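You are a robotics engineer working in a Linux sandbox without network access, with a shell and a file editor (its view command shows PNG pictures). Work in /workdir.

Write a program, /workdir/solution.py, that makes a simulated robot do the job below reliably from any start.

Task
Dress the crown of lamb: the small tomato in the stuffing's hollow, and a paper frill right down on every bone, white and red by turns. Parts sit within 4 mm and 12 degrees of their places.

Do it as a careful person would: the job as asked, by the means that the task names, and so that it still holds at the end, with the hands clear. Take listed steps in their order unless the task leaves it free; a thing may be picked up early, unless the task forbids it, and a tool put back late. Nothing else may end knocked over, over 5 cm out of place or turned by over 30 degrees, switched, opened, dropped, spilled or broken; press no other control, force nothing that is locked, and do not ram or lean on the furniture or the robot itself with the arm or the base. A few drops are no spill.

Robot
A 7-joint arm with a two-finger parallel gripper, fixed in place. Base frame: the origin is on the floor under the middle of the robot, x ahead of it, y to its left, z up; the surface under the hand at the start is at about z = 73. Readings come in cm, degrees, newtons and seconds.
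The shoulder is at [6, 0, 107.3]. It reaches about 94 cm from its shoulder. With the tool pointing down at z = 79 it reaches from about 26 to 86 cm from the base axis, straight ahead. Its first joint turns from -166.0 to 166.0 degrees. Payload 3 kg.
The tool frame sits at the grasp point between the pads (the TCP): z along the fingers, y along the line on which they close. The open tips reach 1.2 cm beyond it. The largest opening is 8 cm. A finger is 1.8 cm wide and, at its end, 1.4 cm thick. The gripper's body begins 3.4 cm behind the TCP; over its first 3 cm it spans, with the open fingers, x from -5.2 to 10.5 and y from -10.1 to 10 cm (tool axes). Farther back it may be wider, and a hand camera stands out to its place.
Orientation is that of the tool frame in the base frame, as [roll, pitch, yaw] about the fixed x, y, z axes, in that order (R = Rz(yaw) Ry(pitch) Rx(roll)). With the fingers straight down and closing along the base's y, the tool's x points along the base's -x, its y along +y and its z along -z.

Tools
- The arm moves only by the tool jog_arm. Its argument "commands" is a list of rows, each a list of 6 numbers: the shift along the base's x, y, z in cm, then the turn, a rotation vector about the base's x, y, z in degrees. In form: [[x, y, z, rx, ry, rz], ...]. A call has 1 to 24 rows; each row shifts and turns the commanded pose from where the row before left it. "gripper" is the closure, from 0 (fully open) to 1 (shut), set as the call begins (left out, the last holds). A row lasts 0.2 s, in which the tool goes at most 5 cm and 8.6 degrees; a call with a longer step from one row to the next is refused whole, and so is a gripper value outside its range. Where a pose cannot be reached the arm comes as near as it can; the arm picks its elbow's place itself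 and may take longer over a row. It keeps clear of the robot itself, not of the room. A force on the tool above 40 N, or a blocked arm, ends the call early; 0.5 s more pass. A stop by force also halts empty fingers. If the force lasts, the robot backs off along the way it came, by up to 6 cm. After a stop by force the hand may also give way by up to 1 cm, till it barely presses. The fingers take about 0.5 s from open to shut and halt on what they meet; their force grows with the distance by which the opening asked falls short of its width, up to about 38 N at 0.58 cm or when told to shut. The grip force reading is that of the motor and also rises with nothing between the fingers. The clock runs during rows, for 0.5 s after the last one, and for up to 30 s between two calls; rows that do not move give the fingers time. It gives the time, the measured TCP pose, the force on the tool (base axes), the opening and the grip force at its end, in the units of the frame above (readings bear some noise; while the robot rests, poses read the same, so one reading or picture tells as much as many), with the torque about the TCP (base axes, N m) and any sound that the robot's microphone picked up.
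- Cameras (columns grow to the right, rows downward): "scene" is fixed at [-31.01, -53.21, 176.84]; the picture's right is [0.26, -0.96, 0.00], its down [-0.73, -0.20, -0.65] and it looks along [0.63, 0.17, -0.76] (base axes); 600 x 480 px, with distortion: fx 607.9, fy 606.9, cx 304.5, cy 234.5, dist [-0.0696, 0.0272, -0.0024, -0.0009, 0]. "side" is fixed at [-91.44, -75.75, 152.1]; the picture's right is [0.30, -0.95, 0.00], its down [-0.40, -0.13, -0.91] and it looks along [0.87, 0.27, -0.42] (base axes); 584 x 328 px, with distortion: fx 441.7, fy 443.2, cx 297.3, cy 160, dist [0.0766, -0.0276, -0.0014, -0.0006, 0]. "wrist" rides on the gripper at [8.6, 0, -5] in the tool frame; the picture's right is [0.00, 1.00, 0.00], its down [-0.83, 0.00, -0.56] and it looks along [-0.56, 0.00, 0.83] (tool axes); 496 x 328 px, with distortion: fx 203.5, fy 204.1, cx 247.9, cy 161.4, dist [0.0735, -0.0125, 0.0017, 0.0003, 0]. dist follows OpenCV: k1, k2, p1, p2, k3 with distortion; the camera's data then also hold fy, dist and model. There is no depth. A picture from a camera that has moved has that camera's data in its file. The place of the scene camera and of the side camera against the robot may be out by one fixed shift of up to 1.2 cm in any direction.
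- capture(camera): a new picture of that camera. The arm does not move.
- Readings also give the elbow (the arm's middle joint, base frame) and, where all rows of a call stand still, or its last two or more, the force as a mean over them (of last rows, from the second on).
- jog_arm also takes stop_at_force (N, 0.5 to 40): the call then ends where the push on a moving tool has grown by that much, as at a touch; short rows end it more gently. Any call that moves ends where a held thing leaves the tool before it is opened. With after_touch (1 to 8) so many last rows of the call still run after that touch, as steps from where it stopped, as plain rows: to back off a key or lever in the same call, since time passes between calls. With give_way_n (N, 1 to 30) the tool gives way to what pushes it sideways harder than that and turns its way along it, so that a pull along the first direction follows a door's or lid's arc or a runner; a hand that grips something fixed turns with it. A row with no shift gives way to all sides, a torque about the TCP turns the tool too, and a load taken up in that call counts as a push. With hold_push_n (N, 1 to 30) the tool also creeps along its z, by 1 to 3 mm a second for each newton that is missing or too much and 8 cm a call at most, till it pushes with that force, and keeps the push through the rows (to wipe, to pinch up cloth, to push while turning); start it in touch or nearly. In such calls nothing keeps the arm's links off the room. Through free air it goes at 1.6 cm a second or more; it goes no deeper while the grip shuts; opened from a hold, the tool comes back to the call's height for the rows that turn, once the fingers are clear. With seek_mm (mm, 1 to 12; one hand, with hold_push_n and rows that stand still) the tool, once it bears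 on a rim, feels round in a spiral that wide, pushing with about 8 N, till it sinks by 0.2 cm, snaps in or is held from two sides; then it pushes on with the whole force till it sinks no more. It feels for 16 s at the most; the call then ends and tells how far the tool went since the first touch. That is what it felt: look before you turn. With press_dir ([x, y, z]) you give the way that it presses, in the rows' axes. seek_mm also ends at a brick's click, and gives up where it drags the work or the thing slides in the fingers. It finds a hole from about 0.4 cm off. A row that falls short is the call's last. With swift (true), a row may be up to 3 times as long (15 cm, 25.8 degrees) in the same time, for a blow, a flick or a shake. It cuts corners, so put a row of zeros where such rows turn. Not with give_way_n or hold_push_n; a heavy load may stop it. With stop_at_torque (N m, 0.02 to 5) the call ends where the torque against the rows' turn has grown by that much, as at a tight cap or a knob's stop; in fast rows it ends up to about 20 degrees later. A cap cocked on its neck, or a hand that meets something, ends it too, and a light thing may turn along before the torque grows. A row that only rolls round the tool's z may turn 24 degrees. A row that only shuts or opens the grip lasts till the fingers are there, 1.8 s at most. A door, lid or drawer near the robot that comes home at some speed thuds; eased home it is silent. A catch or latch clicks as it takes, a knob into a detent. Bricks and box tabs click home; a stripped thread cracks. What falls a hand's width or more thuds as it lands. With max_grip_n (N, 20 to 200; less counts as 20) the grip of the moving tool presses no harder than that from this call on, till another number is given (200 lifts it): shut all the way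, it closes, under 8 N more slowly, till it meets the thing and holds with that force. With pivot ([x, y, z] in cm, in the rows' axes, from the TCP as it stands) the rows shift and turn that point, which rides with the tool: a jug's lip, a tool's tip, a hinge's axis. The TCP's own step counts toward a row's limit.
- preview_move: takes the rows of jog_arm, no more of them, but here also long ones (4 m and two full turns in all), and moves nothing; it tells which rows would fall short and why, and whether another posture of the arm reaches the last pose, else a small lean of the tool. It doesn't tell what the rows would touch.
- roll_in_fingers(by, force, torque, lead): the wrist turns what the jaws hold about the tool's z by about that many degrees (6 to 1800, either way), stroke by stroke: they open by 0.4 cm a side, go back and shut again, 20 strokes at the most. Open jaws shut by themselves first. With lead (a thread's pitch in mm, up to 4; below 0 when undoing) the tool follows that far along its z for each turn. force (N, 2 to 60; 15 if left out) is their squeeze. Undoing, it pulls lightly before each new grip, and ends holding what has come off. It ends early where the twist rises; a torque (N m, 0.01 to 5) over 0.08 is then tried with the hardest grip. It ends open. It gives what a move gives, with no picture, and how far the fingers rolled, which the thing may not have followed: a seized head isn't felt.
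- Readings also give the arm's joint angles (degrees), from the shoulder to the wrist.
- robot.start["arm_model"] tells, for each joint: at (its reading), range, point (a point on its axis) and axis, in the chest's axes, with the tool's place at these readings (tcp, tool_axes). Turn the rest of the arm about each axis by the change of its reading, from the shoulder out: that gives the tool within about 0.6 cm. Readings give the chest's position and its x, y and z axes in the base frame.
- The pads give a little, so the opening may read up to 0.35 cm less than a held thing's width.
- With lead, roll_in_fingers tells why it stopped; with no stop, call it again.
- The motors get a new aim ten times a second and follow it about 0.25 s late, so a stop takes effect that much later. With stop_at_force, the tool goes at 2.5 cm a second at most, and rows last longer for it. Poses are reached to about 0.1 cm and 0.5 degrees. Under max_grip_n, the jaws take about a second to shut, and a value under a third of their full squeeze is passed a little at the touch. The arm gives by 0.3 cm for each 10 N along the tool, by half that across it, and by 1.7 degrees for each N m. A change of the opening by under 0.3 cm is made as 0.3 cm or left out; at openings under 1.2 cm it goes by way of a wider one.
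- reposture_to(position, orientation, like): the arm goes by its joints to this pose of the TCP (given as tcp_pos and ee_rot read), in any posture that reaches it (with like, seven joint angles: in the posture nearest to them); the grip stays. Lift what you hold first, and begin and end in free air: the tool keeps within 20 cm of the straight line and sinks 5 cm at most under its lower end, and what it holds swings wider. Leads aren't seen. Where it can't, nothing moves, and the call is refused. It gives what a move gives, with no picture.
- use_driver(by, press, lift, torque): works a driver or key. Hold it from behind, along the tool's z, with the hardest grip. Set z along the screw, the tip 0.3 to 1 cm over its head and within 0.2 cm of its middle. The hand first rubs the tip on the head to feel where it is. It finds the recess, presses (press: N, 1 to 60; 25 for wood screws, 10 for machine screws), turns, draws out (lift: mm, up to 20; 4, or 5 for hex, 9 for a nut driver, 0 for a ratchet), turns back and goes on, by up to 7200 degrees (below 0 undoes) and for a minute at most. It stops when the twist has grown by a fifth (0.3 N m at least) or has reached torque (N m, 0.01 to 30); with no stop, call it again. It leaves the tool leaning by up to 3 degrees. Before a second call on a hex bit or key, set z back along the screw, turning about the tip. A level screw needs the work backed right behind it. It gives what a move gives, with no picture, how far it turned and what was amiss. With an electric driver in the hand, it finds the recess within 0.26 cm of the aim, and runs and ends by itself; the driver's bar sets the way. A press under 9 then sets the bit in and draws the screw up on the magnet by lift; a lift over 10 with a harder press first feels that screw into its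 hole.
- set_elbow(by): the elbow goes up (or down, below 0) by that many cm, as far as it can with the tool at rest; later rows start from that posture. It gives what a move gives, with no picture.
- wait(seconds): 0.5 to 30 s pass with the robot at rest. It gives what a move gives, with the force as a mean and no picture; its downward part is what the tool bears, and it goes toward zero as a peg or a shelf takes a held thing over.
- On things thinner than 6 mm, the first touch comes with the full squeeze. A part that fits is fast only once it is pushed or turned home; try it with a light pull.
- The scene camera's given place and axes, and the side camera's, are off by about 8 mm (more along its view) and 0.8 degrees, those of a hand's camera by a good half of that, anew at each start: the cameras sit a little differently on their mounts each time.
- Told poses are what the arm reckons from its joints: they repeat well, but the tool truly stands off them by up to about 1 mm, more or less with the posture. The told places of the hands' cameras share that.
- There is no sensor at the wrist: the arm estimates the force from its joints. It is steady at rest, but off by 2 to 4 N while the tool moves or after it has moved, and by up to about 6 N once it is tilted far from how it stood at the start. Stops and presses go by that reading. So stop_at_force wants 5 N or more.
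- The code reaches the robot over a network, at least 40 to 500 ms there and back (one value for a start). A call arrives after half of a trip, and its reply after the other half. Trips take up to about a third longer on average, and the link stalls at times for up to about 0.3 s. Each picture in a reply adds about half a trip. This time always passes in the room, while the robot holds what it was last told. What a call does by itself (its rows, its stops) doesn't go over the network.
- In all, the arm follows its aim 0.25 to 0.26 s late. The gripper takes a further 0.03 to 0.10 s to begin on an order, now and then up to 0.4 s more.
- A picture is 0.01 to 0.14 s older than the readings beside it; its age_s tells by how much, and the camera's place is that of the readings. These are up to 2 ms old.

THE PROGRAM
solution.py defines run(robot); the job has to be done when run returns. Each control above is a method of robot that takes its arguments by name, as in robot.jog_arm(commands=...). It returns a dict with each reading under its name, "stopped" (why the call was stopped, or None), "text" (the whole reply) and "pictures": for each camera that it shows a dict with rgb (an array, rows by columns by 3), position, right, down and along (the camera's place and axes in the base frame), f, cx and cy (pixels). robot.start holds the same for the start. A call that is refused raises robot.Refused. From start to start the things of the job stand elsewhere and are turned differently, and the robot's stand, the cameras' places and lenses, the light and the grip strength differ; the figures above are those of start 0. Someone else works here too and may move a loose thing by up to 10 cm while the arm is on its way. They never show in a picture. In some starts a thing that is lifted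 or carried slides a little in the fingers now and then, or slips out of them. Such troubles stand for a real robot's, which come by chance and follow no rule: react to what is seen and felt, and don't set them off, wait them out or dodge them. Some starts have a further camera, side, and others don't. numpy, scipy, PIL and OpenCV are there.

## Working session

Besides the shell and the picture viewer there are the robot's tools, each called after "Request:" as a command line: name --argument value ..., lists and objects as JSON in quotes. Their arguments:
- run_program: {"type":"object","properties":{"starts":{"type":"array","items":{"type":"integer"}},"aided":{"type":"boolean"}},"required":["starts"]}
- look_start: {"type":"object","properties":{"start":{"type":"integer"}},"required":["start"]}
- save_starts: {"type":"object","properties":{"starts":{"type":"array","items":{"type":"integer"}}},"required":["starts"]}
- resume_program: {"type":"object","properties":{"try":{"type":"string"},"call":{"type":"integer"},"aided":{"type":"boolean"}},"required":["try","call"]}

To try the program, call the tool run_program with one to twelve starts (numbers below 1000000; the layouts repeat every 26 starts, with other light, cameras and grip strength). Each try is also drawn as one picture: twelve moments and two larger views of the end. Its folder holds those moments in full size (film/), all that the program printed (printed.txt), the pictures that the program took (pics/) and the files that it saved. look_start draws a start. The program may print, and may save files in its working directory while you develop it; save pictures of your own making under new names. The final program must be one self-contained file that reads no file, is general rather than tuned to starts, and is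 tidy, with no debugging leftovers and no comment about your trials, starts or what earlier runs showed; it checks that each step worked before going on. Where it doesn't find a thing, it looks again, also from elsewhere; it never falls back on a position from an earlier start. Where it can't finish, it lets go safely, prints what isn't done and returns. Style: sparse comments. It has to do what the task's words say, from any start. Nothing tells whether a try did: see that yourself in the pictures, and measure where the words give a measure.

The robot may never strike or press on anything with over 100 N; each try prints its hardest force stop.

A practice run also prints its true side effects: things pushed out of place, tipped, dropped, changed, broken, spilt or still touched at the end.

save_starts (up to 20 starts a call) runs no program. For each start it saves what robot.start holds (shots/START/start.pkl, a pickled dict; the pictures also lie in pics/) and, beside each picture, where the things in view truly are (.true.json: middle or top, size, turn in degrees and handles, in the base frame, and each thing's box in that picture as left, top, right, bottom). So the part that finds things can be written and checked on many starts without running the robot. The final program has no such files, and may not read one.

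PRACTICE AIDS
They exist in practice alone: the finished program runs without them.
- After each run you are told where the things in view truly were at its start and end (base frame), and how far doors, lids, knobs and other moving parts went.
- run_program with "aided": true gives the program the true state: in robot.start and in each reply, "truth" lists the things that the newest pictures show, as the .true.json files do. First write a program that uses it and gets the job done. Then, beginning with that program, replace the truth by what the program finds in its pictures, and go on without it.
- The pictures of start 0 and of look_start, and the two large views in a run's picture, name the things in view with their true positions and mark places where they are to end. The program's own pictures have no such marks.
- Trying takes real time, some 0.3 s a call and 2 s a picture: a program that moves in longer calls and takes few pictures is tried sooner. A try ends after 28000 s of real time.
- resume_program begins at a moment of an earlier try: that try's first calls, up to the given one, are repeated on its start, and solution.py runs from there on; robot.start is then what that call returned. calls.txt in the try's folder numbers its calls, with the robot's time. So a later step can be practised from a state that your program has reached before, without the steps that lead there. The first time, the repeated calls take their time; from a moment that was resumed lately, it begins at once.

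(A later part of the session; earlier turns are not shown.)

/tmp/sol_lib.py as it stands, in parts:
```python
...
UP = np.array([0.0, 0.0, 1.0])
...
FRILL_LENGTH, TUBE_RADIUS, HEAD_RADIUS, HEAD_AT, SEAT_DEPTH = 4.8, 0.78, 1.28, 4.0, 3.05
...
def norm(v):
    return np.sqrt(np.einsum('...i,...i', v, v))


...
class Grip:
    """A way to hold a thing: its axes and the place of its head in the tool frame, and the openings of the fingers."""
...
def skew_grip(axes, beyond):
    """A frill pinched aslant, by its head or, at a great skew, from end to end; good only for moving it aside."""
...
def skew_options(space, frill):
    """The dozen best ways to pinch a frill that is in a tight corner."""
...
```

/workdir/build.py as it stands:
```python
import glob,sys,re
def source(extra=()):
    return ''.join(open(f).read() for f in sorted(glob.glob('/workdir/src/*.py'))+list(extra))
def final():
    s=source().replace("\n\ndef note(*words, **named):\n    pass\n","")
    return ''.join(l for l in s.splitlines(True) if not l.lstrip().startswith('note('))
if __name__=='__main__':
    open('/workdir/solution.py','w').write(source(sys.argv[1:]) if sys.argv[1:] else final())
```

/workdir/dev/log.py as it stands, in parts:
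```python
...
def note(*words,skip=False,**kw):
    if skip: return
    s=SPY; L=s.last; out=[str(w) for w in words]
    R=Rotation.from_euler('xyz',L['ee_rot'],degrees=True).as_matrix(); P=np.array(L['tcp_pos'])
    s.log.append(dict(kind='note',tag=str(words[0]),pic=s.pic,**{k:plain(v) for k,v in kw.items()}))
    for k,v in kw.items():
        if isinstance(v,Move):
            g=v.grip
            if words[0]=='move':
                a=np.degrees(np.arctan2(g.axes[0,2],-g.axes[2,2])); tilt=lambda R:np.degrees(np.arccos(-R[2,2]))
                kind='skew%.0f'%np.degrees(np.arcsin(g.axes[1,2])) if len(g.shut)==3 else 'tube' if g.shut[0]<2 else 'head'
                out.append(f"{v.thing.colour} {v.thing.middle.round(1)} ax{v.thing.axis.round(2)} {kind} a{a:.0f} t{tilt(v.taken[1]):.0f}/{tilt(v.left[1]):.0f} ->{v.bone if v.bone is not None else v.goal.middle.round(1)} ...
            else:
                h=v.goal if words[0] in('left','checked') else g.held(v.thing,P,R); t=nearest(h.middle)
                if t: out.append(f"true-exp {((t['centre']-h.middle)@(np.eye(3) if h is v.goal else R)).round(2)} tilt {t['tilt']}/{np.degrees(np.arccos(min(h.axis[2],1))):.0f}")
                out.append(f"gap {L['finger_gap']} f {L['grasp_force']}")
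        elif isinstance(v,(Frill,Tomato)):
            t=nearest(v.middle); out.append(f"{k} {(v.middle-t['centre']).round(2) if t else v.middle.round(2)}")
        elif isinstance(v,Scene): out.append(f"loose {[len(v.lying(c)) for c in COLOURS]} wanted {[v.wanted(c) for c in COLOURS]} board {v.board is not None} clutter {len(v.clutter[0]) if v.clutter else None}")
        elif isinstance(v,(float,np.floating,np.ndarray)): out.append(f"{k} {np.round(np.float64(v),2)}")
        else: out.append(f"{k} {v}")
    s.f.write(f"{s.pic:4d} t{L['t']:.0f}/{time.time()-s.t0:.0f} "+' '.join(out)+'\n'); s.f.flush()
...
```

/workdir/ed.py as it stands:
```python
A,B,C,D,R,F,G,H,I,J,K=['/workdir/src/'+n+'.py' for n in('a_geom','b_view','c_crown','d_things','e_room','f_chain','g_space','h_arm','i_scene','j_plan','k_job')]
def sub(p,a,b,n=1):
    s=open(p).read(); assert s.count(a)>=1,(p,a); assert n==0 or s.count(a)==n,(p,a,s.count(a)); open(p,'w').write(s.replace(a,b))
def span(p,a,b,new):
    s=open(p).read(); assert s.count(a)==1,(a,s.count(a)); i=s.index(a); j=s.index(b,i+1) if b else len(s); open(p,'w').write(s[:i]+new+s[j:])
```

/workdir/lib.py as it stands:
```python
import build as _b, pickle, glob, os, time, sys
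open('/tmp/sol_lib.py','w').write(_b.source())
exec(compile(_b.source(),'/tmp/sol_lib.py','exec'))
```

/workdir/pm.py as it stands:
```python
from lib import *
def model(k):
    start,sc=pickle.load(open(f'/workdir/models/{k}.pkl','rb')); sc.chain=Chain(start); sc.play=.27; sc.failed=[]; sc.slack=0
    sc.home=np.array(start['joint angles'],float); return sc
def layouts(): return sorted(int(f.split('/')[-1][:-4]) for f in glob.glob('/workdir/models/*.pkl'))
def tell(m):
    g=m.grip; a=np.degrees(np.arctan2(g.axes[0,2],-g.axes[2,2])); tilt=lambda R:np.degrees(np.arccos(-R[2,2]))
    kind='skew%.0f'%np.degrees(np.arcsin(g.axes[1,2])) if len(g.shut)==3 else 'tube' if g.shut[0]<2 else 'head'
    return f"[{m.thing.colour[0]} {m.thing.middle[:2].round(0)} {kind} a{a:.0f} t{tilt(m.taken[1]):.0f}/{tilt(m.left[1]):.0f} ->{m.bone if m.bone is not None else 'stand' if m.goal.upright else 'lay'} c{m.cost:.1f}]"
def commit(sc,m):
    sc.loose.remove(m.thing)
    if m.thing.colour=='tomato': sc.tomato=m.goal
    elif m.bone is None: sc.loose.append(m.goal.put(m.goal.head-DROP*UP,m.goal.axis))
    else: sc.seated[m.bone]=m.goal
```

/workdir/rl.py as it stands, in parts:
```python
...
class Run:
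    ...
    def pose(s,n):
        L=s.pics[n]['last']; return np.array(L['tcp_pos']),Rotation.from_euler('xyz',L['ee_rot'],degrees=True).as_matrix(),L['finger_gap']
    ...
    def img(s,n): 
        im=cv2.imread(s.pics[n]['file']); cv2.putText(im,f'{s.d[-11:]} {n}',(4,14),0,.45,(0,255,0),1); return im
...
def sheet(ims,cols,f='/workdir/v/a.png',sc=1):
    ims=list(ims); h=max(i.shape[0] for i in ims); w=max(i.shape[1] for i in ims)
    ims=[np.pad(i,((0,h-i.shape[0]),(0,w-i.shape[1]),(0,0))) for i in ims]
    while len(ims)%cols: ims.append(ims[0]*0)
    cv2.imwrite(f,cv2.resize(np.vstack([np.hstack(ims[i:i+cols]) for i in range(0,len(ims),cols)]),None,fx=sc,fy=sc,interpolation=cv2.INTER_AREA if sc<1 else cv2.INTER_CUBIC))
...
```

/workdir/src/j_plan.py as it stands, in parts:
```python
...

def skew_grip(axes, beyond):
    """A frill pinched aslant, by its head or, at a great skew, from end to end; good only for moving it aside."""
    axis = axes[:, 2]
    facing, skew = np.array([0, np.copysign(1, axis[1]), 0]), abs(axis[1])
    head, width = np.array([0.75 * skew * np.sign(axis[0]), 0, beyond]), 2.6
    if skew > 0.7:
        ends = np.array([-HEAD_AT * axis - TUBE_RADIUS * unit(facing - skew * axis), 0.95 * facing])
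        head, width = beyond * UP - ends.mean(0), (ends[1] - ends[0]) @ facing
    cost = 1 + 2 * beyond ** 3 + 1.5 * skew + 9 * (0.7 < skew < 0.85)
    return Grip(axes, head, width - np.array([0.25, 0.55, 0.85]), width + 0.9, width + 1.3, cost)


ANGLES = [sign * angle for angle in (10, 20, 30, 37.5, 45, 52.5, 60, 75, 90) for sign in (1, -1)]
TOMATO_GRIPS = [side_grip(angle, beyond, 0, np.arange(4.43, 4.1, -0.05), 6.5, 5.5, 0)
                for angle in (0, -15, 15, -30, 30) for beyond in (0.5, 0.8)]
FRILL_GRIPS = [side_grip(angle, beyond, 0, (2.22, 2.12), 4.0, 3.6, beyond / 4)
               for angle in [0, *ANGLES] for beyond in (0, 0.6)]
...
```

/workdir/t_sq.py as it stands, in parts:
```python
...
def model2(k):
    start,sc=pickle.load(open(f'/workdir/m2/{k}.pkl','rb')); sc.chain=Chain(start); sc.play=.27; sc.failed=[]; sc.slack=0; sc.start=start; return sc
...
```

Request:
run_program --starts '[115,113]' --aided true

```text
start 115: the program crashed; ended at 568 s after 425 calls; force stops 0; side effects: none; picture: runs/042_start115/film.png
truly, at the start (base frame, cm): paper frill middle [54.9, 26.4, 76.4], turned 90.0 degrees; paper frill middle [66.5, 26.4, 76.4], turned 90.0 degrees; paper frill middle [54.9, 20.8, 76.4], turned 90.0 degrees; paper frill middle [66.5, 20.8, 76.4], turned 90.0 degrees; paper frill middle [41.5, 4.5, 75.4], turned 84.0 degrees; paper frill middle [66.5, 15.2, 76.4], turned 90.0 degrees; paper frill middle [60.7, 26.4, 76.4], turned 90.0 degrees; paper frill middle [59.6, 35.0, 75.4], turned -46.0 degrees; paper frill middle [60.7, 20.8, 76.4], turned 90.0 degrees; paper frill middle [72.3, 20.9, 76.4], turned 90.0 degrees; paper frill middle [60.7, 15.2, 76.4], turned 90.0 degrees; paper frill middle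 [72.3, 15.3, 76.4], turned 90.0 degrees; small tomato middle [47.1, -19.0, 74.8], turned 0.0 degrees; lamb crown roast middle [64.5, -3.0, 80.5], turned -90.0 degrees; serving platter middle [64.5, -3.0, 74.0], turned 90.0 degrees; frill board middle [63.6, 20.8, 74.3], turned -90.0 degrees
truly, at the end (base frame, cm): paper frill middle [54.9, 26.4, 76.4], turned 90.0 degrees; paper frill middle [66.5, 26.4, 76.4], turned 90.0 degrees; paper frill middle [54.9, 20.8, 76.4], turned 90.0 degrees; paper frill middle [66.5, 20.8, 76.4], turned 90.0 degrees; paper frill middle [41.5, 4.5, 75.4], turned 84.0 degrees; paper frill middle [38.3, -33.3, 74.1], turned 121.0 degrees; paper frill middle [60.7, 26.4, 76.4], turned 90.0 degrees; paper frill middle [59.6, 35.0, 75.4], turned -46.0 degrees; paper frill middle [60.7, 20.8, 76.4], turned 90.0 degrees; paper frill middle [72.3, 20.9, 76.4], turned 90.0 degrees; paper frill middle [60.7, 15.2, 76.4], turned 90.0 degrees; paper frill middle [72.3, 15.3, 76.4], turned 90.0 degrees; small tomato middle [47.1, -19.0, 74.8], turned 0.0 degrees; drip cup middle [53.7, -31.1, 74.8], turned 90.0 degrees; drip cup middle [53.7, -38.2, 74.8], turned 90.0 degrees; drip cup middle [53.7, -45.4, 74.8], turned 90.0 degrees
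Traceback (most recent call last):
  File "solution.py", line 1876, in run
    arm.travel(sp,P+LIFT*UP,T); arm.straight(P+3.5*UP,T); met=not arm.feel(P,T,.5)
    ~~~~~~~~~~^^^^^^^^^^^^^^^^
  File "solution.py", line 1122, in travel
    raise NoWay('a place is out of reach')
<run_path>.NoWay: a place is out of reach

start 113: the program crashed; ended at 231 s after 152 calls; force stops 0; side effects: none; picture: runs/042_start113/film.png
truly, at the start (base frame, cm): paper frill middle [56.4, 26.0, 76.4], turned 90.0 degrees; paper frill middle [66.6, 26.9, 76.4], turned 24.0 degrees; paper frill middle [56.4, 20.4, 76.4], turned 90.0 degrees; paper frill middle [68.0, 20.5, 76.4], turned 90.0 degrees; paper frill middle [45.5, 5.5, 75.4], turned 60.0 degrees; paper frill middle [68.0, 14.9, 76.4], turned 90.0 degrees; paper frill middle [46.0, 24.2, 75.4], turned 97.0 degrees; paper frill middle [68.4, 34.1, 75.4], turned -76.0 degrees; paper frill middle [62.2, 20.5, 76.4], turned 90.0 degrees; paper frill middle [73.8, 20.5, 76.4], turned 90.0 degrees; paper frill middle [62.2, 14.9, 76.4], turned 90.0 degrees; paper frill middle [73.8, 14.9, 76.4], turned 90.0 degrees; small tomato middle [45.6, -13.6, 74.8], turned 80.0 degrees; lamb crown roast middle [64.5, -3.0, 80.5], turned -90.0 degrees; drip cup middle [53.7, -31.1, 74.8], turned 90.0 degrees; serving platter middle [64.5, -3.0, 74.0], turned 90.0 degrees
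truly, at the end (base frame, cm): paper frill middle [56.4, 26.0, 76.4], turned 90.0 degrees; paper frill middle [66.6, 26.9, 76.4], turned 24.0 degrees; paper frill middle [56.4, 20.4, 76.4], turned 90.0 degrees; paper frill middle [68.0, 20.5, 76.4], turned 90.0 degrees; paper frill middle [45.5, 5.5, 75.4], turned 60.0 degrees; paper frill middle [41.1, -30.4, 74.1], turned 113.0 degrees; paper frill middle [46.0, 24.2, 75.4], turned 97.0 degrees; paper frill middle [68.4, 34.1, 75.4], turned -76.0 degrees; paper frill middle [62.2, 20.5, 76.4], turned 90.0 degrees; paper frill middle [73.8, 20.5, 76.4], turned 90.0 degrees; paper frill middle [62.2, 14.9, 76.4], turned 90.0 degrees; paper frill middle [73.8, 14.9, 76.4], turned 90.0 degrees; small tomato middle [45.6, -13.6, 74.8], turned 80.0 degrees; drip cup middle [53.7, -31.1, 74.8], turned 90.0 degrees; drip cup middle [53.7, -38.2, 74.8], turned 90.0 degrees; drip cup middle [53.7, -45.4, 74.8], turned 90.0 degrees
Traceback (most recent call last):
  File "solution.py", line 1876, in run
    arm.travel(sp,P+LIFT*UP,T); arm.straight(P+3.5*UP,T); met=not arm.feel(P,T,.5)
    ~~~~~~~~~~^^^^^^^^^^^^^^^^
  File "solution.py", line 1122, in travel
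    raise NoWay('a place is out of reach')
<run_path>.NoWay: a place is out of reach
```

```bash
cd /workdir && cat runs/042_start*/trials.txt | sort
```

```text
c43h w 3.28 MISS gap 1.24 f 0.0/0.0 low 0.66 middle [3.2 2.  7.8] planned [-0.4  0.7  1.6] tilt 83
c43h w 3.61 OK gap 2.38 f 22.6/22.2 low -0.04 middle [-1.4  0.7  1.9] planned [-0.5  0.6  1.4] tilt 85
c43h w 3.61 OK gap 2.42 f 8.7/9.0 low -0.04 middle [-1.   0.7  1.8] planned [-0.5  0.6  1.4] tilt 83
c43hb w 3.19 OK gap 2.14 f 8.7/8.8 low 0.66 middle [-0.4  1.   2.1] planned [-0.3  0.5  1.6] tilt 79
c43hb w 3.61 OK gap 2.42 f 22.8/23.0 low -0.08 middle [-1.2  0.6  1.8] planned [-0.5  0.3  1.4] tilt 83
c43q w 3.90 OK gap 2.39 f 20.4/20.5 low -0.14 middle [-0.7  0.7  1.8] planned [-0.3  0.4  1.2] tilt 82
c50m w 4.72 OK gap 2.48 f 8.7/8.8 low 0.15 middle [-1.1  0.4  1.4] planned [0.  0.2 0.9] tilt 83
c57m w 4.97 OK gap 2.45 f 10.8/11.2 low 0.14 middle [-0.9  0.6  1.6] planned [0.  0.1 0.9] tilt 83
c57mb w 4.97 OK gap 2.48 f 11.6/11.7 low 0.12 middle [-0.8  0.5  1.2] planned [ 0.  -0.1  0.9] tilt 84
c57q w 4.76 OK gap 2.17 f 4.5/4.6 low 0.36 middle [-0.8  1.   2.1] planned [-0.1  0.2  1.2] tilt 86
c66m w 5.25 OK gap 4.84 f 10.2/10.6 low 0.27 middle [ 0.2 -0.   0.8] planned [0.  0.1 0.9] tilt 83
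```

```bash
cd /workdir && cp -r src old/src_039 && python - <<'E'
from ed import *
span(J,"def skew_grip","ANGLES = ",'''def skew_grip(axes, beyond):
    """A frill pinched aslant, which may swing into line between the pads; good only for moving it aside."""
    axis, skew = axes[:, 2], abs(axes[1, 2])
    lengthwise = np.clip((skew - 0.5) / 0.3, 0, 1)
    head = beyond * UP + lengthwise * 1.6 * axis + [(1 - lengthwise) * np.copysign(0.75 * skew, axis[0]), 0, 0]
    x, y, z = (head - np.outer([0, 1, 1.6, 2.2, 2.8, 3.2, 3.5], axis)).T
    chords = np.array([HEAD_RADIUS] + 6 * [TUBE_RADIUS]) ** 2
    chords -= np.maximum(abs(x) - 0.9, 0) ** 2 + np.maximum(z - 1.2, 0) ** 2
    y, half = y[chords > 0], np.sqrt(chords[chords > 0])
    low, high = (y - half).min(), (y + half).max()
    head[1] += np.copysign(0.2 * lengthwise, axis[1]) - (low + high) / 2
    cost = 1 + 2 * beyond ** 3 + 1.5 * skew + 3 * lengthwise * (1 - lengthwise)
    return Grip(axes, head, np.arange(high - low - 0.25, 1.2, -0.25), high - low + 1, high - low + 1.3, cost)


''')
E
sed -i "s/if len(g.shut)==3 else/if g.cost>=1 and len(g.shut)>2 and g.shut[-1]<2 else/" pm.py dev/log.py
cat > t_sq2.py <<'E'
from t_sq import *
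def show(sc,fr):
    space=sc.space(fr)
    for sl in (0,.2,.4):
        space.slack=sl; t0=time.time(); S=skew_options(space,fr); c=S.costs+[g.cost/2 for g in S.grips]
        for j in np.argsort(c)[:2]:
            g,t=S.grips[j],S.turns[j]; print(f'  slack {sl} cost {c[j]:.2f} skew {np.degrees(np.arcsin(g.axes[1,2])):.0f} head',g.head.round(2),'z',t[:,2].round(2),'y',t[:,1].round(2),f'gap {g.taking:.1f} {time.time()-t0:.0f}s')
if __name__=='__main__':
  for k in ('039_start116','020_start12','027_start38'):
    sc=model2(k); fr=min(sc.loose,key=lambda t:norm(t.middle-[75,47.4,74])); sc.loose=[fr]; print(k); show(sc,fr)
E
python t_sq2.py
```

```text
039_start116
  slack 0 cost inf skew 34 head [0.42 0.21 0.24] z [-0.9  -0.   -0.44] y [-0. -1.  0.] gap 3.9 4s
  slack 0 cost inf skew 34 head [0.42 0.1  0.54] z [-0.9  -0.   -0.44] y [-0. -1.  0.] gap 3.7 4s
  slack 0.2 cost 7.07 skew -59 head [ 0.63 -1.37  0.45] z [ 0.03  0.47 -0.88] y [-1.    0.07 -0.  ] gap 5.9 4s
  slack 0.2 cost 7.82 skew -39 head [ 0.74 -0.56  0.74] z [ 0.02  0.5  -0.86] y [-0.94 -0.28 -0.18] gap 4.5 4s
  slack 0.4 cost 6.86 skew -59 head [ 0.63 -1.42  0.25] z [ 0.03  0.47 -0.88] y [-1.    0.07 -0.  ] gap 6.0 5s
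  slack 0.4 cost 7.07 skew -59 head [ 0.63 -1.37  0.45] z [ 0.03  0.47 -0.88] y [-1.    0.07 -0.  ] gap 5.9 5s
020_start12
  slack 0 cost inf skew 35 head [0.42 0.24 0.18] z [-0.9  -0.   -0.44] y [-0. -1.  0.] gap 3.9 4s
  slack 0 cost inf skew 35 head [0.42 0.16 0.48] z [-0.9  -0.   -0.44] y [-0. -1.  0.] gap 3.8 4s
  slack 0.2 cost 6.97 skew -54 head [ 0.72 -1.27  0.4 ] z [ 0.    0.47 -0.88] y [-1.  0. -0.] gap 5.7 4s
  slack 0.2 cost 7.17 skew -58 head [ 0.65 -1.35  0.44] z [ 0.03  0.47 -0.88] y [-1.    0.07 -0.  ] gap 5.9 4s
  slack 0.4 cost 6.76 skew -54 head [ 0.72 -1.33  0.2 ] z [ 0.    0.47 -0.88] y [-1.  0. -0.] gap 5.8 4s
  slack 0.4 cost 6.87 skew -58 head [ 0.65 -1.4   0.24] z [ 0.03  0.47 -0.88] y [-1.    0.07 -0.  ] gap 6.0 4s
027_start38
  slack 0 cost inf skew 35 head [0.42 0.25 0.18] z [-0.9  -0.   -0.44] y [ 0. -1.  0.] gap 3.9 4s
  slack 0 cost inf skew 35 head [0.42 0.16 0.48] z [-0.9  -0.   -0.44] y [ 0. -1.  0.] gap 3.8 4s
  slack 0.2 cost 7.11 skew -54 head [ 0.72 -1.26  0.39] z [ 0.    0.47 -0.88] y [-1.  0.  0.] gap 5.7 4s
  slack 0.2 cost 7.82 skew -39 head [ 0.71 -0.46  0.71] z [-0.01  0.56 -0.83] y [-0.95 -0.27 -0.18] gap 4.3 4s
  slack 0.4 cost 6.81 skew -54 head [ 0.72 -1.33  0.19] z [ 0.    0.47 -0.88] y [-1.  0.  0.] gap 5.8 4s
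  slack 0.4 cost 7.05 skew -58 head [ 0.65 -1.4   0.24] z [ 0.03  0.47 -0.88] y [-1.    0.07  0.  ] gap 6.0 4s
```

```bash
cd /workdir && nproc && (for g in "0 2 3 4 5 6" "7 8 9 10 11 12" "13 14 15 16 17 18" "19 20 21 22 23 25"; do python t_plan.py $g > /tmp/p_${g%% *}.txt 2>&1 & done; wait; cat /tmp/p_0.txt /tmp/p_7.txt /tmp/p_13.txt /tmp/p_19.txt | cut -c1-330)
```

```text
2
Still running in the background as job /tmp/bash_jobs.1000/ac46b633d93b (pid 22323).
```

```bash
cat /tmp/bash_jobs.1000/ac46b633d93b/stdout
```

```text
2
0 12 91s [r [ 78. -33.] head a-30 t30/32 ->3 c2.6]
2 12 96s X
3 12 96s 
4 12 93s 
5 12 77s 
6 12 100s [r [78. 19.] skew11 a-95 t12/12 ->lay c5.7]
7 12 105s X [r [81. 45.] skew7 a53 t53/53 ->stand c4.0]
8 12 90s [w [58. 35.] head a90 t7/7 ->lay c4.7]
9 12 96s 
10 12 80s 
11 12 81s 
12 10 127s [w [65. 23.] tube a-90 t7/7 ->lay c5.6] INF[w [ 71. -23.] head a0 t0/16 ->10 cinf] INF[r [75. 47.] head a0 t83/16 ->5 cinf]
13 12 86s 
14 12 88s 
15 12 107s [w [54. 11.] head a-90 t7/7 ->lay c4.6]
16 12 95s [r [78. 28.] head a-38 t38/44 ->7 c2.0]
17 12 78s X
18 12 81s 
19 12 82s 
20 12 87s 
21 12 117s [r [85. 34.] skew-28 a0 t28/28 ->stand c4.5]
22 12 96s [w [35. 50.] head a90 t7/7 ->lay c4.1]
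23 11 88s [r [80. 33.] skew-28 a-5 t28/28 ->stand c3.7]
/workdir/pm.py:7: RuntimeWarning: invalid value encountered in arccos
  g=m.grip; a=np.degrees(np.arctan2(g.axes[0,2],-g.axes[2,2])); tilt=lambda R:np.degrees(np.arccos(-R[2,2]))
25 12 98s [w [58. 10.] skew-47 a-80 tnan/0 ->lay c7.5]
```

```bash
cd /workdir && grep -n "" runs/039_start118/notes.txt | sed -n '/ 305 t601.*move/,/ 434 t/p' | grep -v " ok seat" | cut -c1-150; python - <<'E'
from rl import *
R=Run('039_start118')
ns=[n for n in R.pics if 380<n<=396]; print(ns)
sheet([R.img(n) for n in [309]+ns[-4:]+[417]],2,sc=1.2)
E
```

```text
78: 305 t601/576 move red [78.9 39.5 75.4] ax[-0. -0.  1.] head a-20 t20/20 ->5 c0.1
79: 309 t609/580 hover thing [78.93 39.53 75.4 ] seen [78.83 39.48 75.4 ] share 0.3 fill 1.0
80: 309 t622/585 TROUBLE the fingers closed on nothing
81: 330 t646/599 crown [64.45  7.12  0.23 64.42  7.15] [-0.18  0.2   0.33  0.17 -0.31 -0.14] 0.7
93: 330 t646/600  ok tomato share 0.86 off [-0.07  0.13  0.07]
94: 384 t718/645  ok board score 0.93
95: 384 t718/647   guess red [77.7 29.5 75.4] [ 0. -0. -1.] share 0.83
96: 393 t738/659   examined red [77.6 29.5 75.4] [-0. -0. -1.] 0.51
97: 393 t738/659 surveyed loose [0, 0, 1] wanted [0, 0, 1] board True clutter 524
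98: 393 t738/666 move red [77.6 29.5 75.4] ax[-0. -0. -1.] tube a150 t30/26 ->[37.8 30.3 75.3] c4.4
99: 396 t748/670 hover thing [77.65 29.47 75.4 ] seen [77.64 29.43 75.4 ] share 0.58 fill 1.0
100: 396 t755/673 gripped gap 1.53 f 4.7
101: 417 t789/698   examined red [37.2 32.1 74.1] [ 0.47 -0.87  0.12] 0.7
102: 417 t789/699 move red [37.2 32.1 74.1] ax[ 0.47 -0.87  0.12] head a-38 t46/39 ->5 c1.7
103: 420 t794/701 hover thing [37.21 32.06 74.09] seen [37.28 32.09 74.09] share 0.62 fill 1.0
104: 420 t800/703 gripped gap 2.41 f 5.0
105: 429 t818/717 arrived gap 2.41 f 4.8
106: 429 t818/717  ok stands clear 1.47
107: 434 t826/724 left gap 3.62 f 0.0
[382, 384, 387, 389, 393, 396]
```

View /workdir/v/a.png

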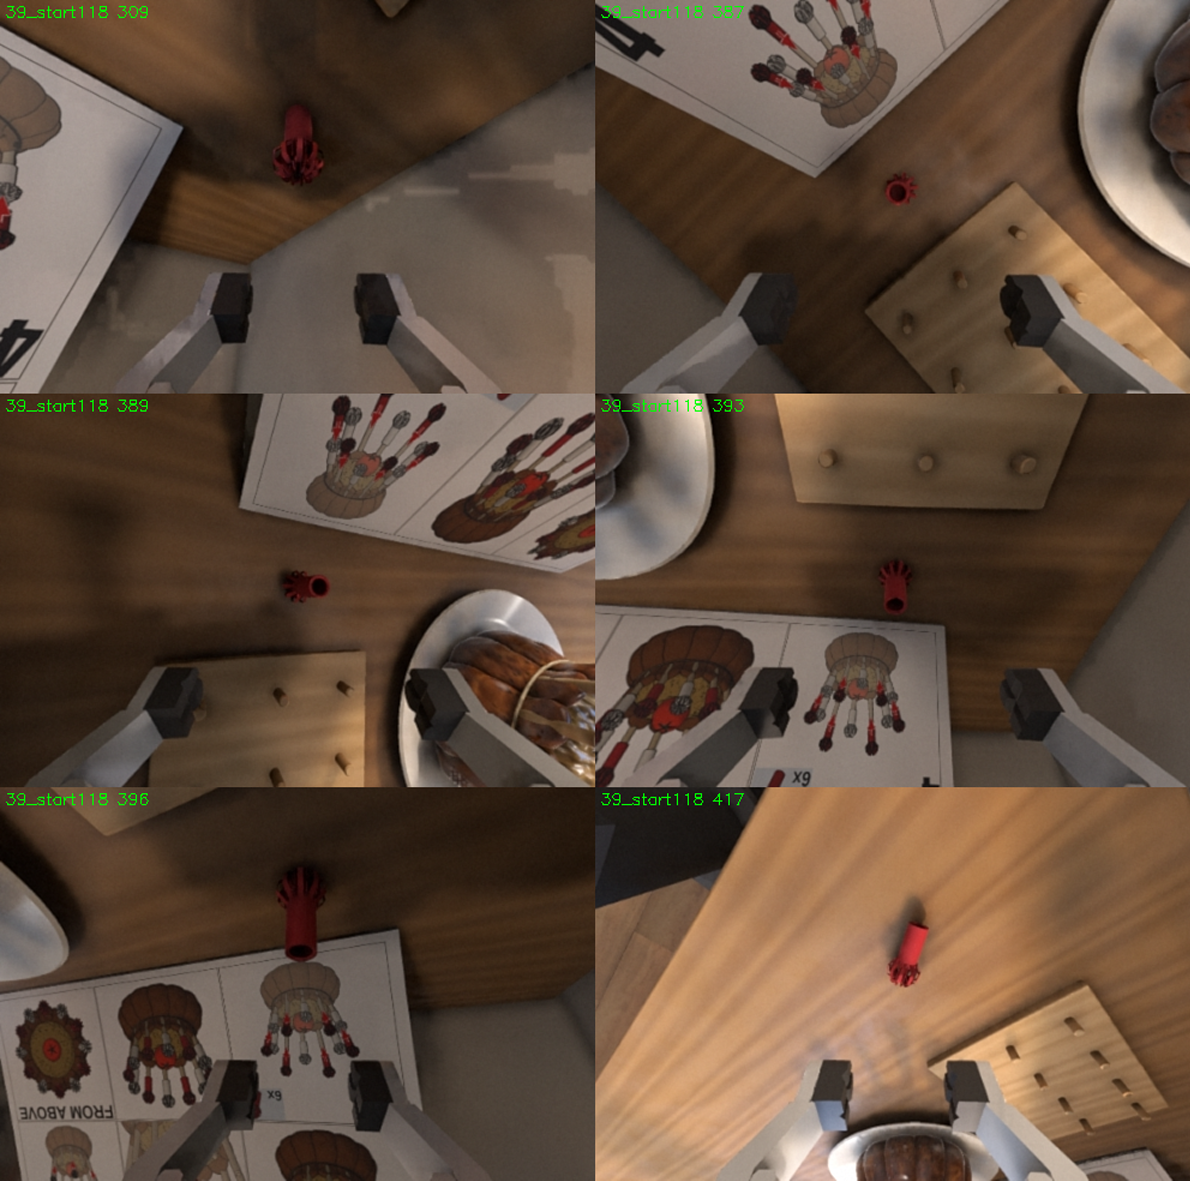

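```bash
cd /workdir && sed -n 306,318p runs/039_start118/calls.txt | tr '\n' ';'; python - <<'E'
from rl import *
R=Run('039_start118')
m=[e for e in R.notes if e['tag']=='move' and e['pic']==305][0]; mv=[v for v in m.values() if isinstance(v,dict) and 'grip' in v][0]
print(np.round(mv['taken'][0],2),np.round(mv['taken'][1],2),mv['grip']['head'], R.pose(309))
E
cat > solution.py <<'E'
import numpy as np
def run(robot):
    def show(r):
        t=robot.capture(camera='wrist')['truth']
        print(r['tcp_pos'],r['finger_gap'],r['grasp_force'],[(x['centre'],x.get('tilt')) for x in t if x['name']=='paper frill' and x['centre'][2]<84])
    show(robot.start)
    for g in (3.2,2.8,2.22):
        show(robot.jog_arm(commands=[[0.0]*6],gripper=1-g/8))
E
```

```text
306 603.7 s jog_arm;307 606.6 s jog_arm;308 609.2 s jog_arm;309 609.5 s capture;310 613.2 s jog_arm;311 614.2 s jog_arm;312 615.3 s jog_arm;313 616.5 s jog_arm;314 617.7 s jog_arm;315 618.9 s jog_arm;316 620.1 s jog_arm;317 622.5 s jog_arm;318 625.9 s jog_arm;[78.93 39.53 77.  ] [[-0.75 -0.61  0.27]
 [-0.57  0.79  0.21]
 [-0.34  0.   -0.94]] [0. 0. 0.] (array([78.85, 39.55, 83.99]), array([[-7.47024574e-01, -6.05988400e-01,  2.73372173e-01],
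       [-5.69080224e-01,  7.95473481e-01,  2.08253789e-01],
       [-3.43659695e-01, -1.38777878e-16, -9.39094252e-01]]), 4.01)
```

Request:
resume_program --try "039_start118" --call 310 --aided true

```text
start 118: the program ran to its end; ended at 619 s after 7 calls; force stops 0; side effects: none; picture: runs/043_start118/film.png
truly, at the start (base frame, cm): paper frill middle [52.3, 37.4, 76.4], turned 88.0 degrees; paper frill middle [63.9, 36.9, 76.4], turned 88.0 degrees; paper frill middle [49.4, 31.5, 76.4], turned 165.0 degrees; paper frill middle [63.7, 31.3, 76.4], turned 88.0 degrees; paper frill middle [53.1, 23.7, 76.4], turned 19.0 degrees; paper frill middle [63.4, 25.7, 76.4], turned 88.0 degrees; paper frill middle [65.4, 45.0, 75.4], turned 71.0 degrees; paper frill middle [79.0, 39.3, 75.4], turned 124.0 degrees; paper frill middle [57.9, 31.5, 76.4], turned 88.0 degrees; paper frill middle [69.5, 31.1, 76.4], turned 88.0 degrees; paper frill middle [57.6, 25.9, 76.4], turned 88.0 degrees; paper frill middle [69.2, 25.5, 76.4], turned 88.0 degrees; small tomato middle [63.3, -13.2, 74.8], turned 115.0 degrees
truly, at the end (base frame, cm): paper frill middle [60.4, -0.2, 86.7], turned 72.0 degrees; paper frill middle [71.6, 11.1, 86.7], turned 73.0 degrees; paper frill middle [68.6, -0.1, 86.7], turned -14.0 degrees; paper frill middle [57.3, 3.0, 86.7], turned -26.0 degrees; paper frill middle [68.6, 14.2, 86.7], turned -155.0 degrees; paper frill middle [71.6, 2.8, 86.7], turned 66.0 degrees; paper frill middle [56.3, 6.9, 86.7], turned 43.0 degrees; paper frill middle [77.7, 29.3, 75.4], turned -146.0 degrees; paper frill middle [60.4, 14.2, 86.7], turned 142.0 degrees; paper frill middle [64.6, -1.2, 86.7], turned 127.0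 degrees; paper frill middle [72.8, 7.1, 86.7], turned -57.0 degrees; paper frill middle [64.5, 15.2, 86.7], turned 126.0 degrees; small tomato middle [64.4, 7.2, 83.9], turned -38.0 degrees; frill board middle [60.8, 31.4, 74.3], turned -92.0 degrees; crown roast leaflet middle [91.2, 12.2, 86.3], turned -95.0 degrees; lamb crown roast middle [64.5, 7.0, 80.5], turned -90.0 degrees
[79.0, 39.56, 76.97] 4.01 0.0 [([77.7, 29.3, 75.4], 180)]
[79.02, 39.55, 76.98] 3.21 0.1 [([77.7, 29.3, 75.4], 180)]
[79.02, 39.54, 76.97] 2.82 0.1 [([77.7, 29.3, 75.4], 180)]
[79.02, 39.54, 76.97] 2.23 0.1 [([77.7, 29.3, 75.4], 180)]
```

```bash
cd /workdir && python build.py dev/log.py && python -c "import solution"
```

```text
(no output)
```

Request:
run_program --starts '[116,142,168,129,155,125,127,137,136]'

```text
start 116: the program ran to its end; ended at 872 s after 529 calls; force stops 1, the hardest at 40 N; side effects: none; picture: runs/044_start116/film.png
truly, at the start (base frame, cm): paper frill middle [53.9, 36.8, 76.4], turned 107.0 degrees; paper frill middle [65.0, 40.2, 76.4], turned 107.0 degrees; paper frill middle [35.5, 20.7, 75.4], turned -30.0 degrees; paper frill middle [66.7, 34.9, 76.4], turned 107.0 degrees; paper frill middle [57.3, 26.1, 76.4], turned 107.0 degrees; paper frill middle [68.3, 29.5, 76.4], turned 107.0 degrees; paper frill middle [59.5, 38.5, 76.4], turned 107.0 degrees; paper frill middle [75.0, 47.4, 74.1], turned -119.0 degrees; paper frill middle [61.1, 33.1, 76.4], turned 107.0 degrees; paper frill middle [72.2, 36.6, 76.4], turned 107.0 degrees; paper frill middle [65.3, 23.2, 74.1], turned -138.0 degrees; paper frill middle [73.9, 31.3, 76.4], turned 107.0 degrees; small tomato middle [51.5, -11.6, 74.8], turned 83.0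 degrees
truly, at the end (base frame, cm): paper frill middle [60.4, 14.2, 86.7], turned 138.0 degrees; paper frill middle [57.5, 2.9, 86.7], turned -173.0 degrees; paper frill middle [68.7, -0.2, 86.7], turned 0.0 degrees; paper frill middle [64.5, -1.1, 86.7], turned 137.0 degrees; paper frill middle [60.4, -0.1, 86.7], turned 105.0 degrees; paper frill middle [71.6, 2.8, 86.7], turned -175.0 degrees; paper frill middle [72.8, 7.0, 86.7], turned -45.0 degrees; paper frill middle [57.5, 11.1, 86.7], turned -170.0 degrees; paper frill middle [68.7, 14.2, 86.7], turned 85.0 degrees; paper frill middle [64.4, 15.2, 86.7], turned 124.0 degrees; paper frill middle [56.3, 7.0, 86.7], turned 76.0 degrees; paper frill middle [71.7, 11.1, 86.7], turned 99.0 degrees; small tomato middle [64.7, 7.2, 83.9], turned 16.0 degrees
The crown is dressed.

start 142: the program ran to its end; ended at 848 s after 509 calls; force stops 0; side effects: none; picture: runs/044_start142/film.png
truly, at the start (base frame, cm): paper frill middle [53.9, 36.8, 76.4], turned 107.0 degrees; paper frill middle [65.0, 40.2, 76.4], turned 107.0 degrees; paper frill middle [35.5, 20.7, 75.4], turned -30.0 degrees; paper frill middle [66.7, 34.9, 76.4], turned 107.0 degrees; paper frill middle [57.3, 26.1, 76.4], turned 107.0 degrees; paper frill middle [68.3, 29.5, 76.4], turned 107.0 degrees; paper frill middle [59.5, 38.5, 76.4], turned 107.0 degrees; paper frill middle [75.0, 47.4, 74.1], turned -119.0 degrees; paper frill middle [61.1, 33.1, 76.4], turned 107.0 degrees; paper frill middle [72.2, 36.6, 76.4], turned 107.0 degrees; paper frill middle [65.3, 23.2, 74.1], turned -138.0 degrees; paper frill middle [73.9, 31.3, 76.4], turned 107.0 degrees; small tomato middle [51.5, -11.6,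 74.8], turned 83.0 degrees; drip cup middle [53.7, -21.1, 74.8], turned 90.0 degrees; drip cup middle [53.7, -28.2, 74.8], turned 90.0 degrees; drip cup middle [61.3, -21.1, 74.8], turned 90.0 degrees
truly, at the end (base frame, cm): paper frill middle [60.4, 14.2, 86.7], turned 147.0 degrees; paper frill middle [57.4, 11.3, 86.7], turned -98.0 degrees; paper frill middle [68.5, -0.2, 86.7], turned -44.0 degrees; paper frill middle [64.6, 15.3, 86.7], turned 138.0 degrees; paper frill middle [68.7, 14.2, 86.7], turned 107.0 degrees; paper frill middle [71.7, 2.9, 86.7], turned -175.0 degrees; paper frill middle [60.3, -0.1, 86.7], turned -24.0 degrees; paper frill middle [57.4, 3.0, 86.7], turned 91.0 degrees; paper frill middle [72.8, 7.0, 86.7], turned 71.0 degrees; paper frill middle [64.6, -1.2, 86.7], turned 124.0 degrees; paper frill middle [56.2, 7.1, 86.7], turned 76.0 degrees; paper frill middle [71.7, 11.1, 86.7], turned 99.0 degrees; small tomato middle [64.5, 6.9, 83.9], turned 106.0 degrees; drip cup middle [53.7, -21.1, 74.8], turned 90.0 degrees; drip cup middle [53.7, -28.2, 74.8], turned 90.0 degrees; drip cup middle [61.3, -21.1, 74.8], turned 90.0 degrees
The crown is dressed.

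start 168: the program ran to its end; ended at 944 s after 583 calls; force stops 0; side effects: none; picture: runs/044_start168/film.png
truly, at the start (base frame, cm): paper frill middle [53.9, 36.8, 76.4], turned 107.0 degrees; paper frill middle [65.0, 40.2, 76.4], turned 107.0 degrees; paper frill middle [35.5, 20.7, 75.4], turned -30.0 degrees; paper frill middle [66.7, 34.9, 76.4], turned 107.0 degrees; paper frill middle [57.3, 26.1, 76.4], turned 107.0 degrees; paper frill middle [68.3, 29.5, 76.4], turned 107.0 degrees; paper frill middle [59.5, 38.5, 76.4], turned 107.0 degrees; paper frill middle [75.0, 47.4, 74.1], turned -119.0 degrees; paper frill middle [61.1, 33.1, 76.4], turned 107.0 degrees; paper frill middle [72.2, 36.6, 76.4], turned 107.0 degrees; paper frill middle [65.3, 23.2, 74.1], turned -138.0 degrees; paper frill middle [73.9, 31.3, 76.4], turned 107.0 degrees; small tomato middle [51.5, -11.6, 74.8], turned 83.0 degrees; frill board middle [63.9, 34.0, 74.3], turned -73.0 degrees; lamb crown roast middle [64.5, 7.0, 80.5], turned -90.0 degrees
truly, at the end (base frame, cm): paper frill middle [64.6, 15.4, 86.7], turned 116.0 degrees; paper frill middle [68.7, 14.2, 86.7], turned 172.0 degrees; paper frill middle [57.3, 2.9, 86.7], turned 43.0 degrees; paper frill middle [60.4, 14.3, 86.7], turned 167.0 degrees; paper frill middle [71.6, 2.8, 86.7], turned 84.0 degrees; paper frill middle [68.5, 0.0, 86.7], turned -97.0 degrees; paper frill middle [64.4, -1.2, 86.7], turned 5.0 degrees; paper frill middle [56.3, 7.2, 86.7], turned 0.0 degrees; paper frill middle [71.7, 11.2, 86.7], turned 88.0 degrees; paper frill middle [60.4, -0.1, 86.7], turned 104.0 degrees; paper frill middle [57.4, 11.3, 86.7], turned 46.0 degrees; paper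 frill middle [72.8, 7.0, 86.7], turned 69.0 degrees; small tomato middle [64.5, 7.3, 83.9], turned -75.0 degrees; frill board middle [63.9, 34.0, 74.3], turned -73.0 degrees; lamb crown roast middle [64.5, 7.1, 80.5], turned -90.0 degrees
Looking again: a frill missed its bone.
The crown is dressed.

start 129: the program ran to its end; ended at 702 s after 376 calls; force stops 0; side effects: none; picture: runs/044_start129/film.png
truly, at the start (base frame, cm): paper frill middle [44.2, 21.4, 75.4], turned 52.0 degrees; paper frill middle [67.5, 34.4, 75.4], turned -150.0 degrees; paper frill middle [55.2, 22.3, 76.4], turned 88.0 degrees; paper frill middle [66.7, 21.8, 76.4], turned 88.0 degrees; paper frill middle [57.9, 10.5, 74.1], turned -40.0 degrees; paper frill middle [66.5, 16.2, 76.4], turned 88.0 degrees; paper frill middle [56.9, 34.9, 75.4], turned 148.0 degrees; paper frill middle [72.9, 34.9, 75.4], turned 130.0 degrees; paper frill middle [60.9, 22.1, 76.4], turned 88.0 degrees; paper frill middle [72.5, 21.6, 76.4], turned 88.0 degrees; paper frill middle [60.7, 16.5, 76.4], turned 88.0 degrees; paper frill middle [72.3, 16.0, 76.4], turned 88.0 degrees; small tomato middle [55.4, -22.7, 74.8], turned 64.0 degrees
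truly, at the end (base frame, cm): paper frill middle [68.6, -10.2, 86.7], turned 58.0 degrees; paper frill middle [57.3, -7.1, 86.7], turned -135.0 degrees; paper frill middle [60.4, -10.2, 86.7], turned 3.0 degrees; paper frill middle [64.4, 5.3, 86.7], turned 126.0 degrees; paper frill middle [56.2, -3.1, 86.7], turned 104.0 degrees; paper frill middle [71.7, -7.2, 86.7], turned 179.0 degrees; paper frill middle [60.4, 4.2, 86.7], turned 149.0 degrees; paper frill middle [57.5, 1.2, 86.7], turned 107.0 degrees; paper frill middle [68.7, 4.2, 86.7], turned 89.0 degrees; paper frill middle [71.6, 1.1, 86.7], turned 80.0 degrees; paper frill middle [72.8, -3.0, 86.7], turned 60.0 degrees; paper frill middle [64.4, -11.3, 86.7], turned 136.0 degrees; small tomato middle [64.5, -2.9, 83.9], turned 42.0 degrees
The crown is dressed.

start 155: the program ran to its end; ended at 677 s after 401 calls; force stops 0; side effects: none; picture: runs/044_start155/film.png
truly, at the start (base frame, cm): paper frill middle [44.1, 21.4, 75.4], turned 52.0 degrees; paper frill middle [67.5, 34.5, 75.4], turned -150.0 degrees; paper frill middle [55.1, 22.4, 76.4], turned 88.0 degrees; paper frill middle [66.7, 21.9, 76.4], turned 88.0 degrees; paper frill middle [57.9, 10.5, 74.1], turned -40.0 degrees; paper frill middle [66.5, 16.3, 76.4], turned 88.0 degrees; paper frill middle [56.9, 34.9, 75.4], turned 148.0 degrees; paper frill middle [72.9, 34.9, 75.4], turned 130.0 degrees; paper frill middle [60.9, 22.1, 76.4], turned 88.0 degrees; paper frill middle [72.5, 21.6, 76.4], turned 88.0 degrees; paper frill middle [60.7, 16.5, 76.4], turned 88.0 degrees; paper frill middle [72.3, 16.0, 76.4], turned 88.0 degrees; small tomato middle [55.4, -22.7, 74.8], turned 64.0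 degrees
truly, at the end (base frame, cm): paper frill middle [68.6, 4.2, 86.7], turned -80.0 degrees; paper frill middle [57.4, -7.1, 86.7], turned -136.0 degrees; paper frill middle [60.3, 4.2, 86.7], turned -113.0 degrees; paper frill middle [64.5, -11.3, 86.7], turned 126.0 degrees; paper frill middle [56.2, -3.0, 86.7], turned 134.0 degrees; paper frill middle [71.7, 1.2, 86.7], turned 72.0 degrees; paper frill middle [60.3, -10.2, 86.7], turned -38.0 degrees; paper frill middle [57.3, 1.1, 86.7], turned 107.0 degrees; paper frill middle [72.8, -2.9, 86.7], turned 68.0 degrees; paper frill middle [64.4, 5.3, 86.7], turned 135.0 degrees; paper frill middle [68.6, -10.1, 86.7], turned 150.0 degrees; paper frill middle [71.7, -7.2, 86.7], turned 74.0 degrees; small tomato middle [64.3, -2.9, 83.9], turned -138.0 degrees
The crown is dressed.

start 125: the program ran to its end; ended at 775 s after 474 calls; force stops 0; side effects: none; picture: runs/044_start125/film.png
truly, at the start (base frame, cm): paper frill middle [54.8, 32.6, 76.4], turned 90.0 degrees; paper frill middle [65.0, 32.9, 76.4], turned 174.0 degrees; paper frill middle [54.8, 27.0, 76.4], turned 90.0 degrees; paper frill middle [66.4, 27.0, 76.4], turned 90.0 degrees; paper frill middle [37.9, 15.5, 75.4], turned 24.0 degrees; paper frill middle [66.4, 21.4, 76.4], turned 90.0 degrees; paper frill middle [60.6, 32.6, 76.4], turned 90.0 degrees; paper frill middle [85.4, 34.1, 75.4], turned -162.0 degrees; paper frill middle [60.6, 27.0, 76.4], turned 90.0 degrees; paper frill middle [72.2, 27.0, 76.4], turned 90.0 degrees; paper frill middle [60.6, 21.4, 76.4], turned 90.0 degrees; paper frill middle [72.2, 21.4, 76.4], turned 90.0 degrees; small tomato middle [46.1, -4.9, 74.8],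 turned -15.0 degrees
truly, at the end (base frame, cm): paper frill middle [60.4, 9.2, 86.7], turned 144.0 degrees; paper frill middle [57.5, 6.2, 86.7], turned -110.0 degrees; paper frill middle [60.4, -5.1, 86.7], turned 82.0 degrees; paper frill middle [64.5, 10.3, 86.7], turned 121.0 degrees; paper frill middle [56.2, 1.9, 86.7], turned 84.0 degrees; paper frill middle [71.7, -2.0, 86.7], turned 174.0 degrees; paper frill middle [68.7, 9.2, 86.7], turned -121.0 degrees; paper frill middle [57.4, -2.0, 86.7], turned 173.0 degrees; paper frill middle [72.8, 2.1, 86.7], turned 61.0 degrees; paper frill middle [64.6, -6.1, 86.7], turned 112.0 degrees; paper frill middle [68.7, -5.1, 86.7], turned 145.0 degrees; paper frill middle [71.7, 6.2, 86.7], turned -25.0 degrees; small tomato middle [64.6, 2.0, 83.9], turned 75.0 degrees
Looking again: the hand met something on its way down.
The crown is dressed.

start 127: the program ran to its end; ended at 844 s after 441 calls; force stops 1, the hardest at 40 N; side effects: none; picture: runs/044_start127/film.png
truly, at the start (base frame, cm): paper frill middle [56.1, 27.7, 76.4], turned 90.0 degrees; paper frill middle [62.9, 35.5, 75.4], turned 67.0 degrees; paper frill middle [56.1, 22.1, 76.4], turned 90.0 degrees; paper frill middle [67.7, 22.2, 76.4], turned 90.0 degrees; paper frill middle [46.5, 6.6, 75.4], turned 44.0 degrees; paper frill middle [68.2, 15.4, 76.4], turned -164.0 degrees; paper frill middle [54.9, 33.9, 75.4], turned -103.0 degrees; paper frill middle [80.0, 32.8, 75.4], turned -170.0 degrees; paper frill middle [61.9, 22.2, 76.4], turned 90.0 degrees; paper frill middle [73.5, 22.2, 76.4], turned 90.0 degrees; paper frill middle [62.1, 11.7, 75.0], turned -2.0 degrees; paper frill middle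 [73.5, 16.6, 76.4], turned 90.0 degrees; small tomato middle [62.7, -21.3, 74.8], turned 101.0 degrees
truly, at the end (base frame, cm): paper frill middle [72.8, -3.0, 86.7], turned 63.0 degrees; paper frill middle [57.4, 1.1, 86.7], turned 45.0 degrees; paper frill middle [68.7, 4.1, 86.7], turned 84.0 degrees; paper frill middle [64.5, 5.2, 86.7], turned 137.0 degrees; paper frill middle [68.6, -10.2, 86.7], turned 106.0 degrees; paper frill middle [71.7, -7.2, 86.7], turned -60.0 degrees; paper frill middle [56.2, -3.0, 86.7], turned 24.0 degrees; paper frill middle [57.4, -7.1, 86.7], turned -111.0 degrees; paper frill middle [60.3, -10.2, 86.7], turned 83.0 degrees; paper frill middle [71.7, 1.1, 86.7], turned 46.0 degrees; paper frill middle [60.4, 4.2, 86.7], turned -77.0 degrees; paper frill middle [64.5, -11.3, 86.7], turned 29.0 degrees; small tomato middle [64.6, -3.2, 83.9], turned -79.0 degrees
Looking again: the arm was stopped on its way.
The crown is dressed.

start 137: the program ran to its end; ended at 982 s after 549 calls; force stops 0; side effects: none; picture: runs/044_start137/film.png
truly, at the start (base frame, cm): paper frill middle [64.8, 37.6, 76.4], turned 90.0 degrees; paper frill middle [76.4, 37.6, 76.4], turned 90.0 degrees; paper frill middle [64.8, 32.0, 76.4], turned 90.0 degrees; paper frill middle [76.4, 32.0, 76.4], turned 90.0 degrees; paper frill middle [52.5, 19.9, 75.4], turned -125.0 degrees; paper frill middle [76.4, 26.4, 76.4], turned 90.0 degrees; paper frill middle [70.5, 44.2, 75.4], turned 113.0 degrees; paper frill middle [81.4, 45.2, 75.4], turned 1.0 degrees; paper frill middle [70.6, 32.0, 76.4], turned 90.0 degrees; paper frill middle [88.0, 31.6, 75.4], turned 10.0 degrees; paper frill middle [70.6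, 26.4, 76.4], turned 90.0 degrees; paper frill middle [82.2, 26.4, 76.4], turned 90.0 degrees; small tomato middle [73.5, -13.7, 74.8], turned 96.0 degrees
truly, at the end (base frame, cm): paper frill middle [70.5, -0.2, 86.7], turned 84.0 degrees; paper frill middle [74.5, 15.3, 86.7], turned 30.0 degrees; paper frill middle [70.4, 14.2, 86.7], turned 135.0 degrees; paper frill middle [67.4, 11.2, 86.7], turned -170.0 degrees; paper frill middle [66.2, 7.0, 86.7], turned -130.0 degrees; paper frill middle [74.6, -1.3, 86.7], turned 134.0 degrees; paper frill middle [82.8, 7.0, 86.7], turned 37.0 degrees; paper frill middle [81.6, 11.2, 86.7], turned -157.0 degrees; paper frill middle [78.7, 14.2, 86.7], turned -134.0 degrees; paper frill middle [67.3, 2.9, 86.7], turned -88.0 degrees; paper frill middle [78.7, -0.2, 86.7], turned 135.0 degrees; paper frill middle [81.7, 2.9, 86.7], turned 175.0 degrees; small tomato middle [74.6, 7.0, 83.9], turned 104.0 degrees
Looking again: the arm was stopped on its way.
Looking again: the arm was stopped on its way.
The crown is dressed.

start 136: the program ran to its end; ended at 786 s after 393 calls; force stops 0; side effects: none; picture: runs/044_start136/film.png
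truly, at the start (base frame, cm): paper frill middle [43.1, 18.8, 75.4], turned -123.0 degrees; paper frill middle [69.5, 26.8, 76.4], turned 35.0 degrees; paper frill middle [54.8, 22.0, 76.4], turned 90.0 degrees; paper frill middle [66.4, 22.0, 76.4], turned 90.0 degrees; paper frill middle [52.1, 15.0, 76.4], turned -148.0 degrees; paper frill middle [66.4, 16.4, 76.4], turned 90.0 degrees; paper frill middle [60.6, 27.6, 76.4], turned 90.0 degrees; paper frill middle [68.6, 34.4, 75.4], turned -44.0 degrees; paper frill middle [60.6, 22.0, 76.4], turned 90.0 degrees; paper frill middle [77.7, 19.1, 74.1], turned -69.0 degrees; paper frill middle [60.6, 16.4, 76.4], turned 90.0 degrees; paper frill middle [72.2, 16.4, 76.4], turned 90.0 degrees; small tomato middle [50.0, -21.2, 74.8], turned 14.0 degrees; frill board middle [63.5, 22.0, 74.3], turned -90.0 degrees
truly, at the end (base frame, cm): paper frill middle [56.2, -3.0, 86.7], turned 156.0 degrees; paper frill middle [71.6, 1.2, 86.7], turned -152.0 degrees; paper frill middle [60.4, -10.2, 86.7], turned -180.0 degrees; paper frill middle [64.5, 5.3, 86.7], turned 141.0 degrees; paper frill middle [68.7, -10.2, 86.7], turned -140.0 degrees; paper frill middle [71.8, -7.1, 86.7], turned 167.0 degrees; paper frill middle [72.8, -3.0, 86.7], turned -68.0 degrees; paper frill middle [57.3, -7.1, 86.7], turned -31.0 degrees; paper frill middle [60.4, 4.2, 86.7], turned 135.0 degrees; paper frill middle [57.5, 1.2, 86.7], turned -44.0 degrees; paper frill middle [68.7, 4.2, 86.7], turned 84.0 degrees; paper frill middle [64.6, -11.3, 86.7], turned 136.0 degrees; small tomato middle [64.6, -2.9, 83.9], turned 135.0 degrees; frill board middle [63.5, 22.0, 74.3], turned -90.0 degrees
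The crown is dressed.
```

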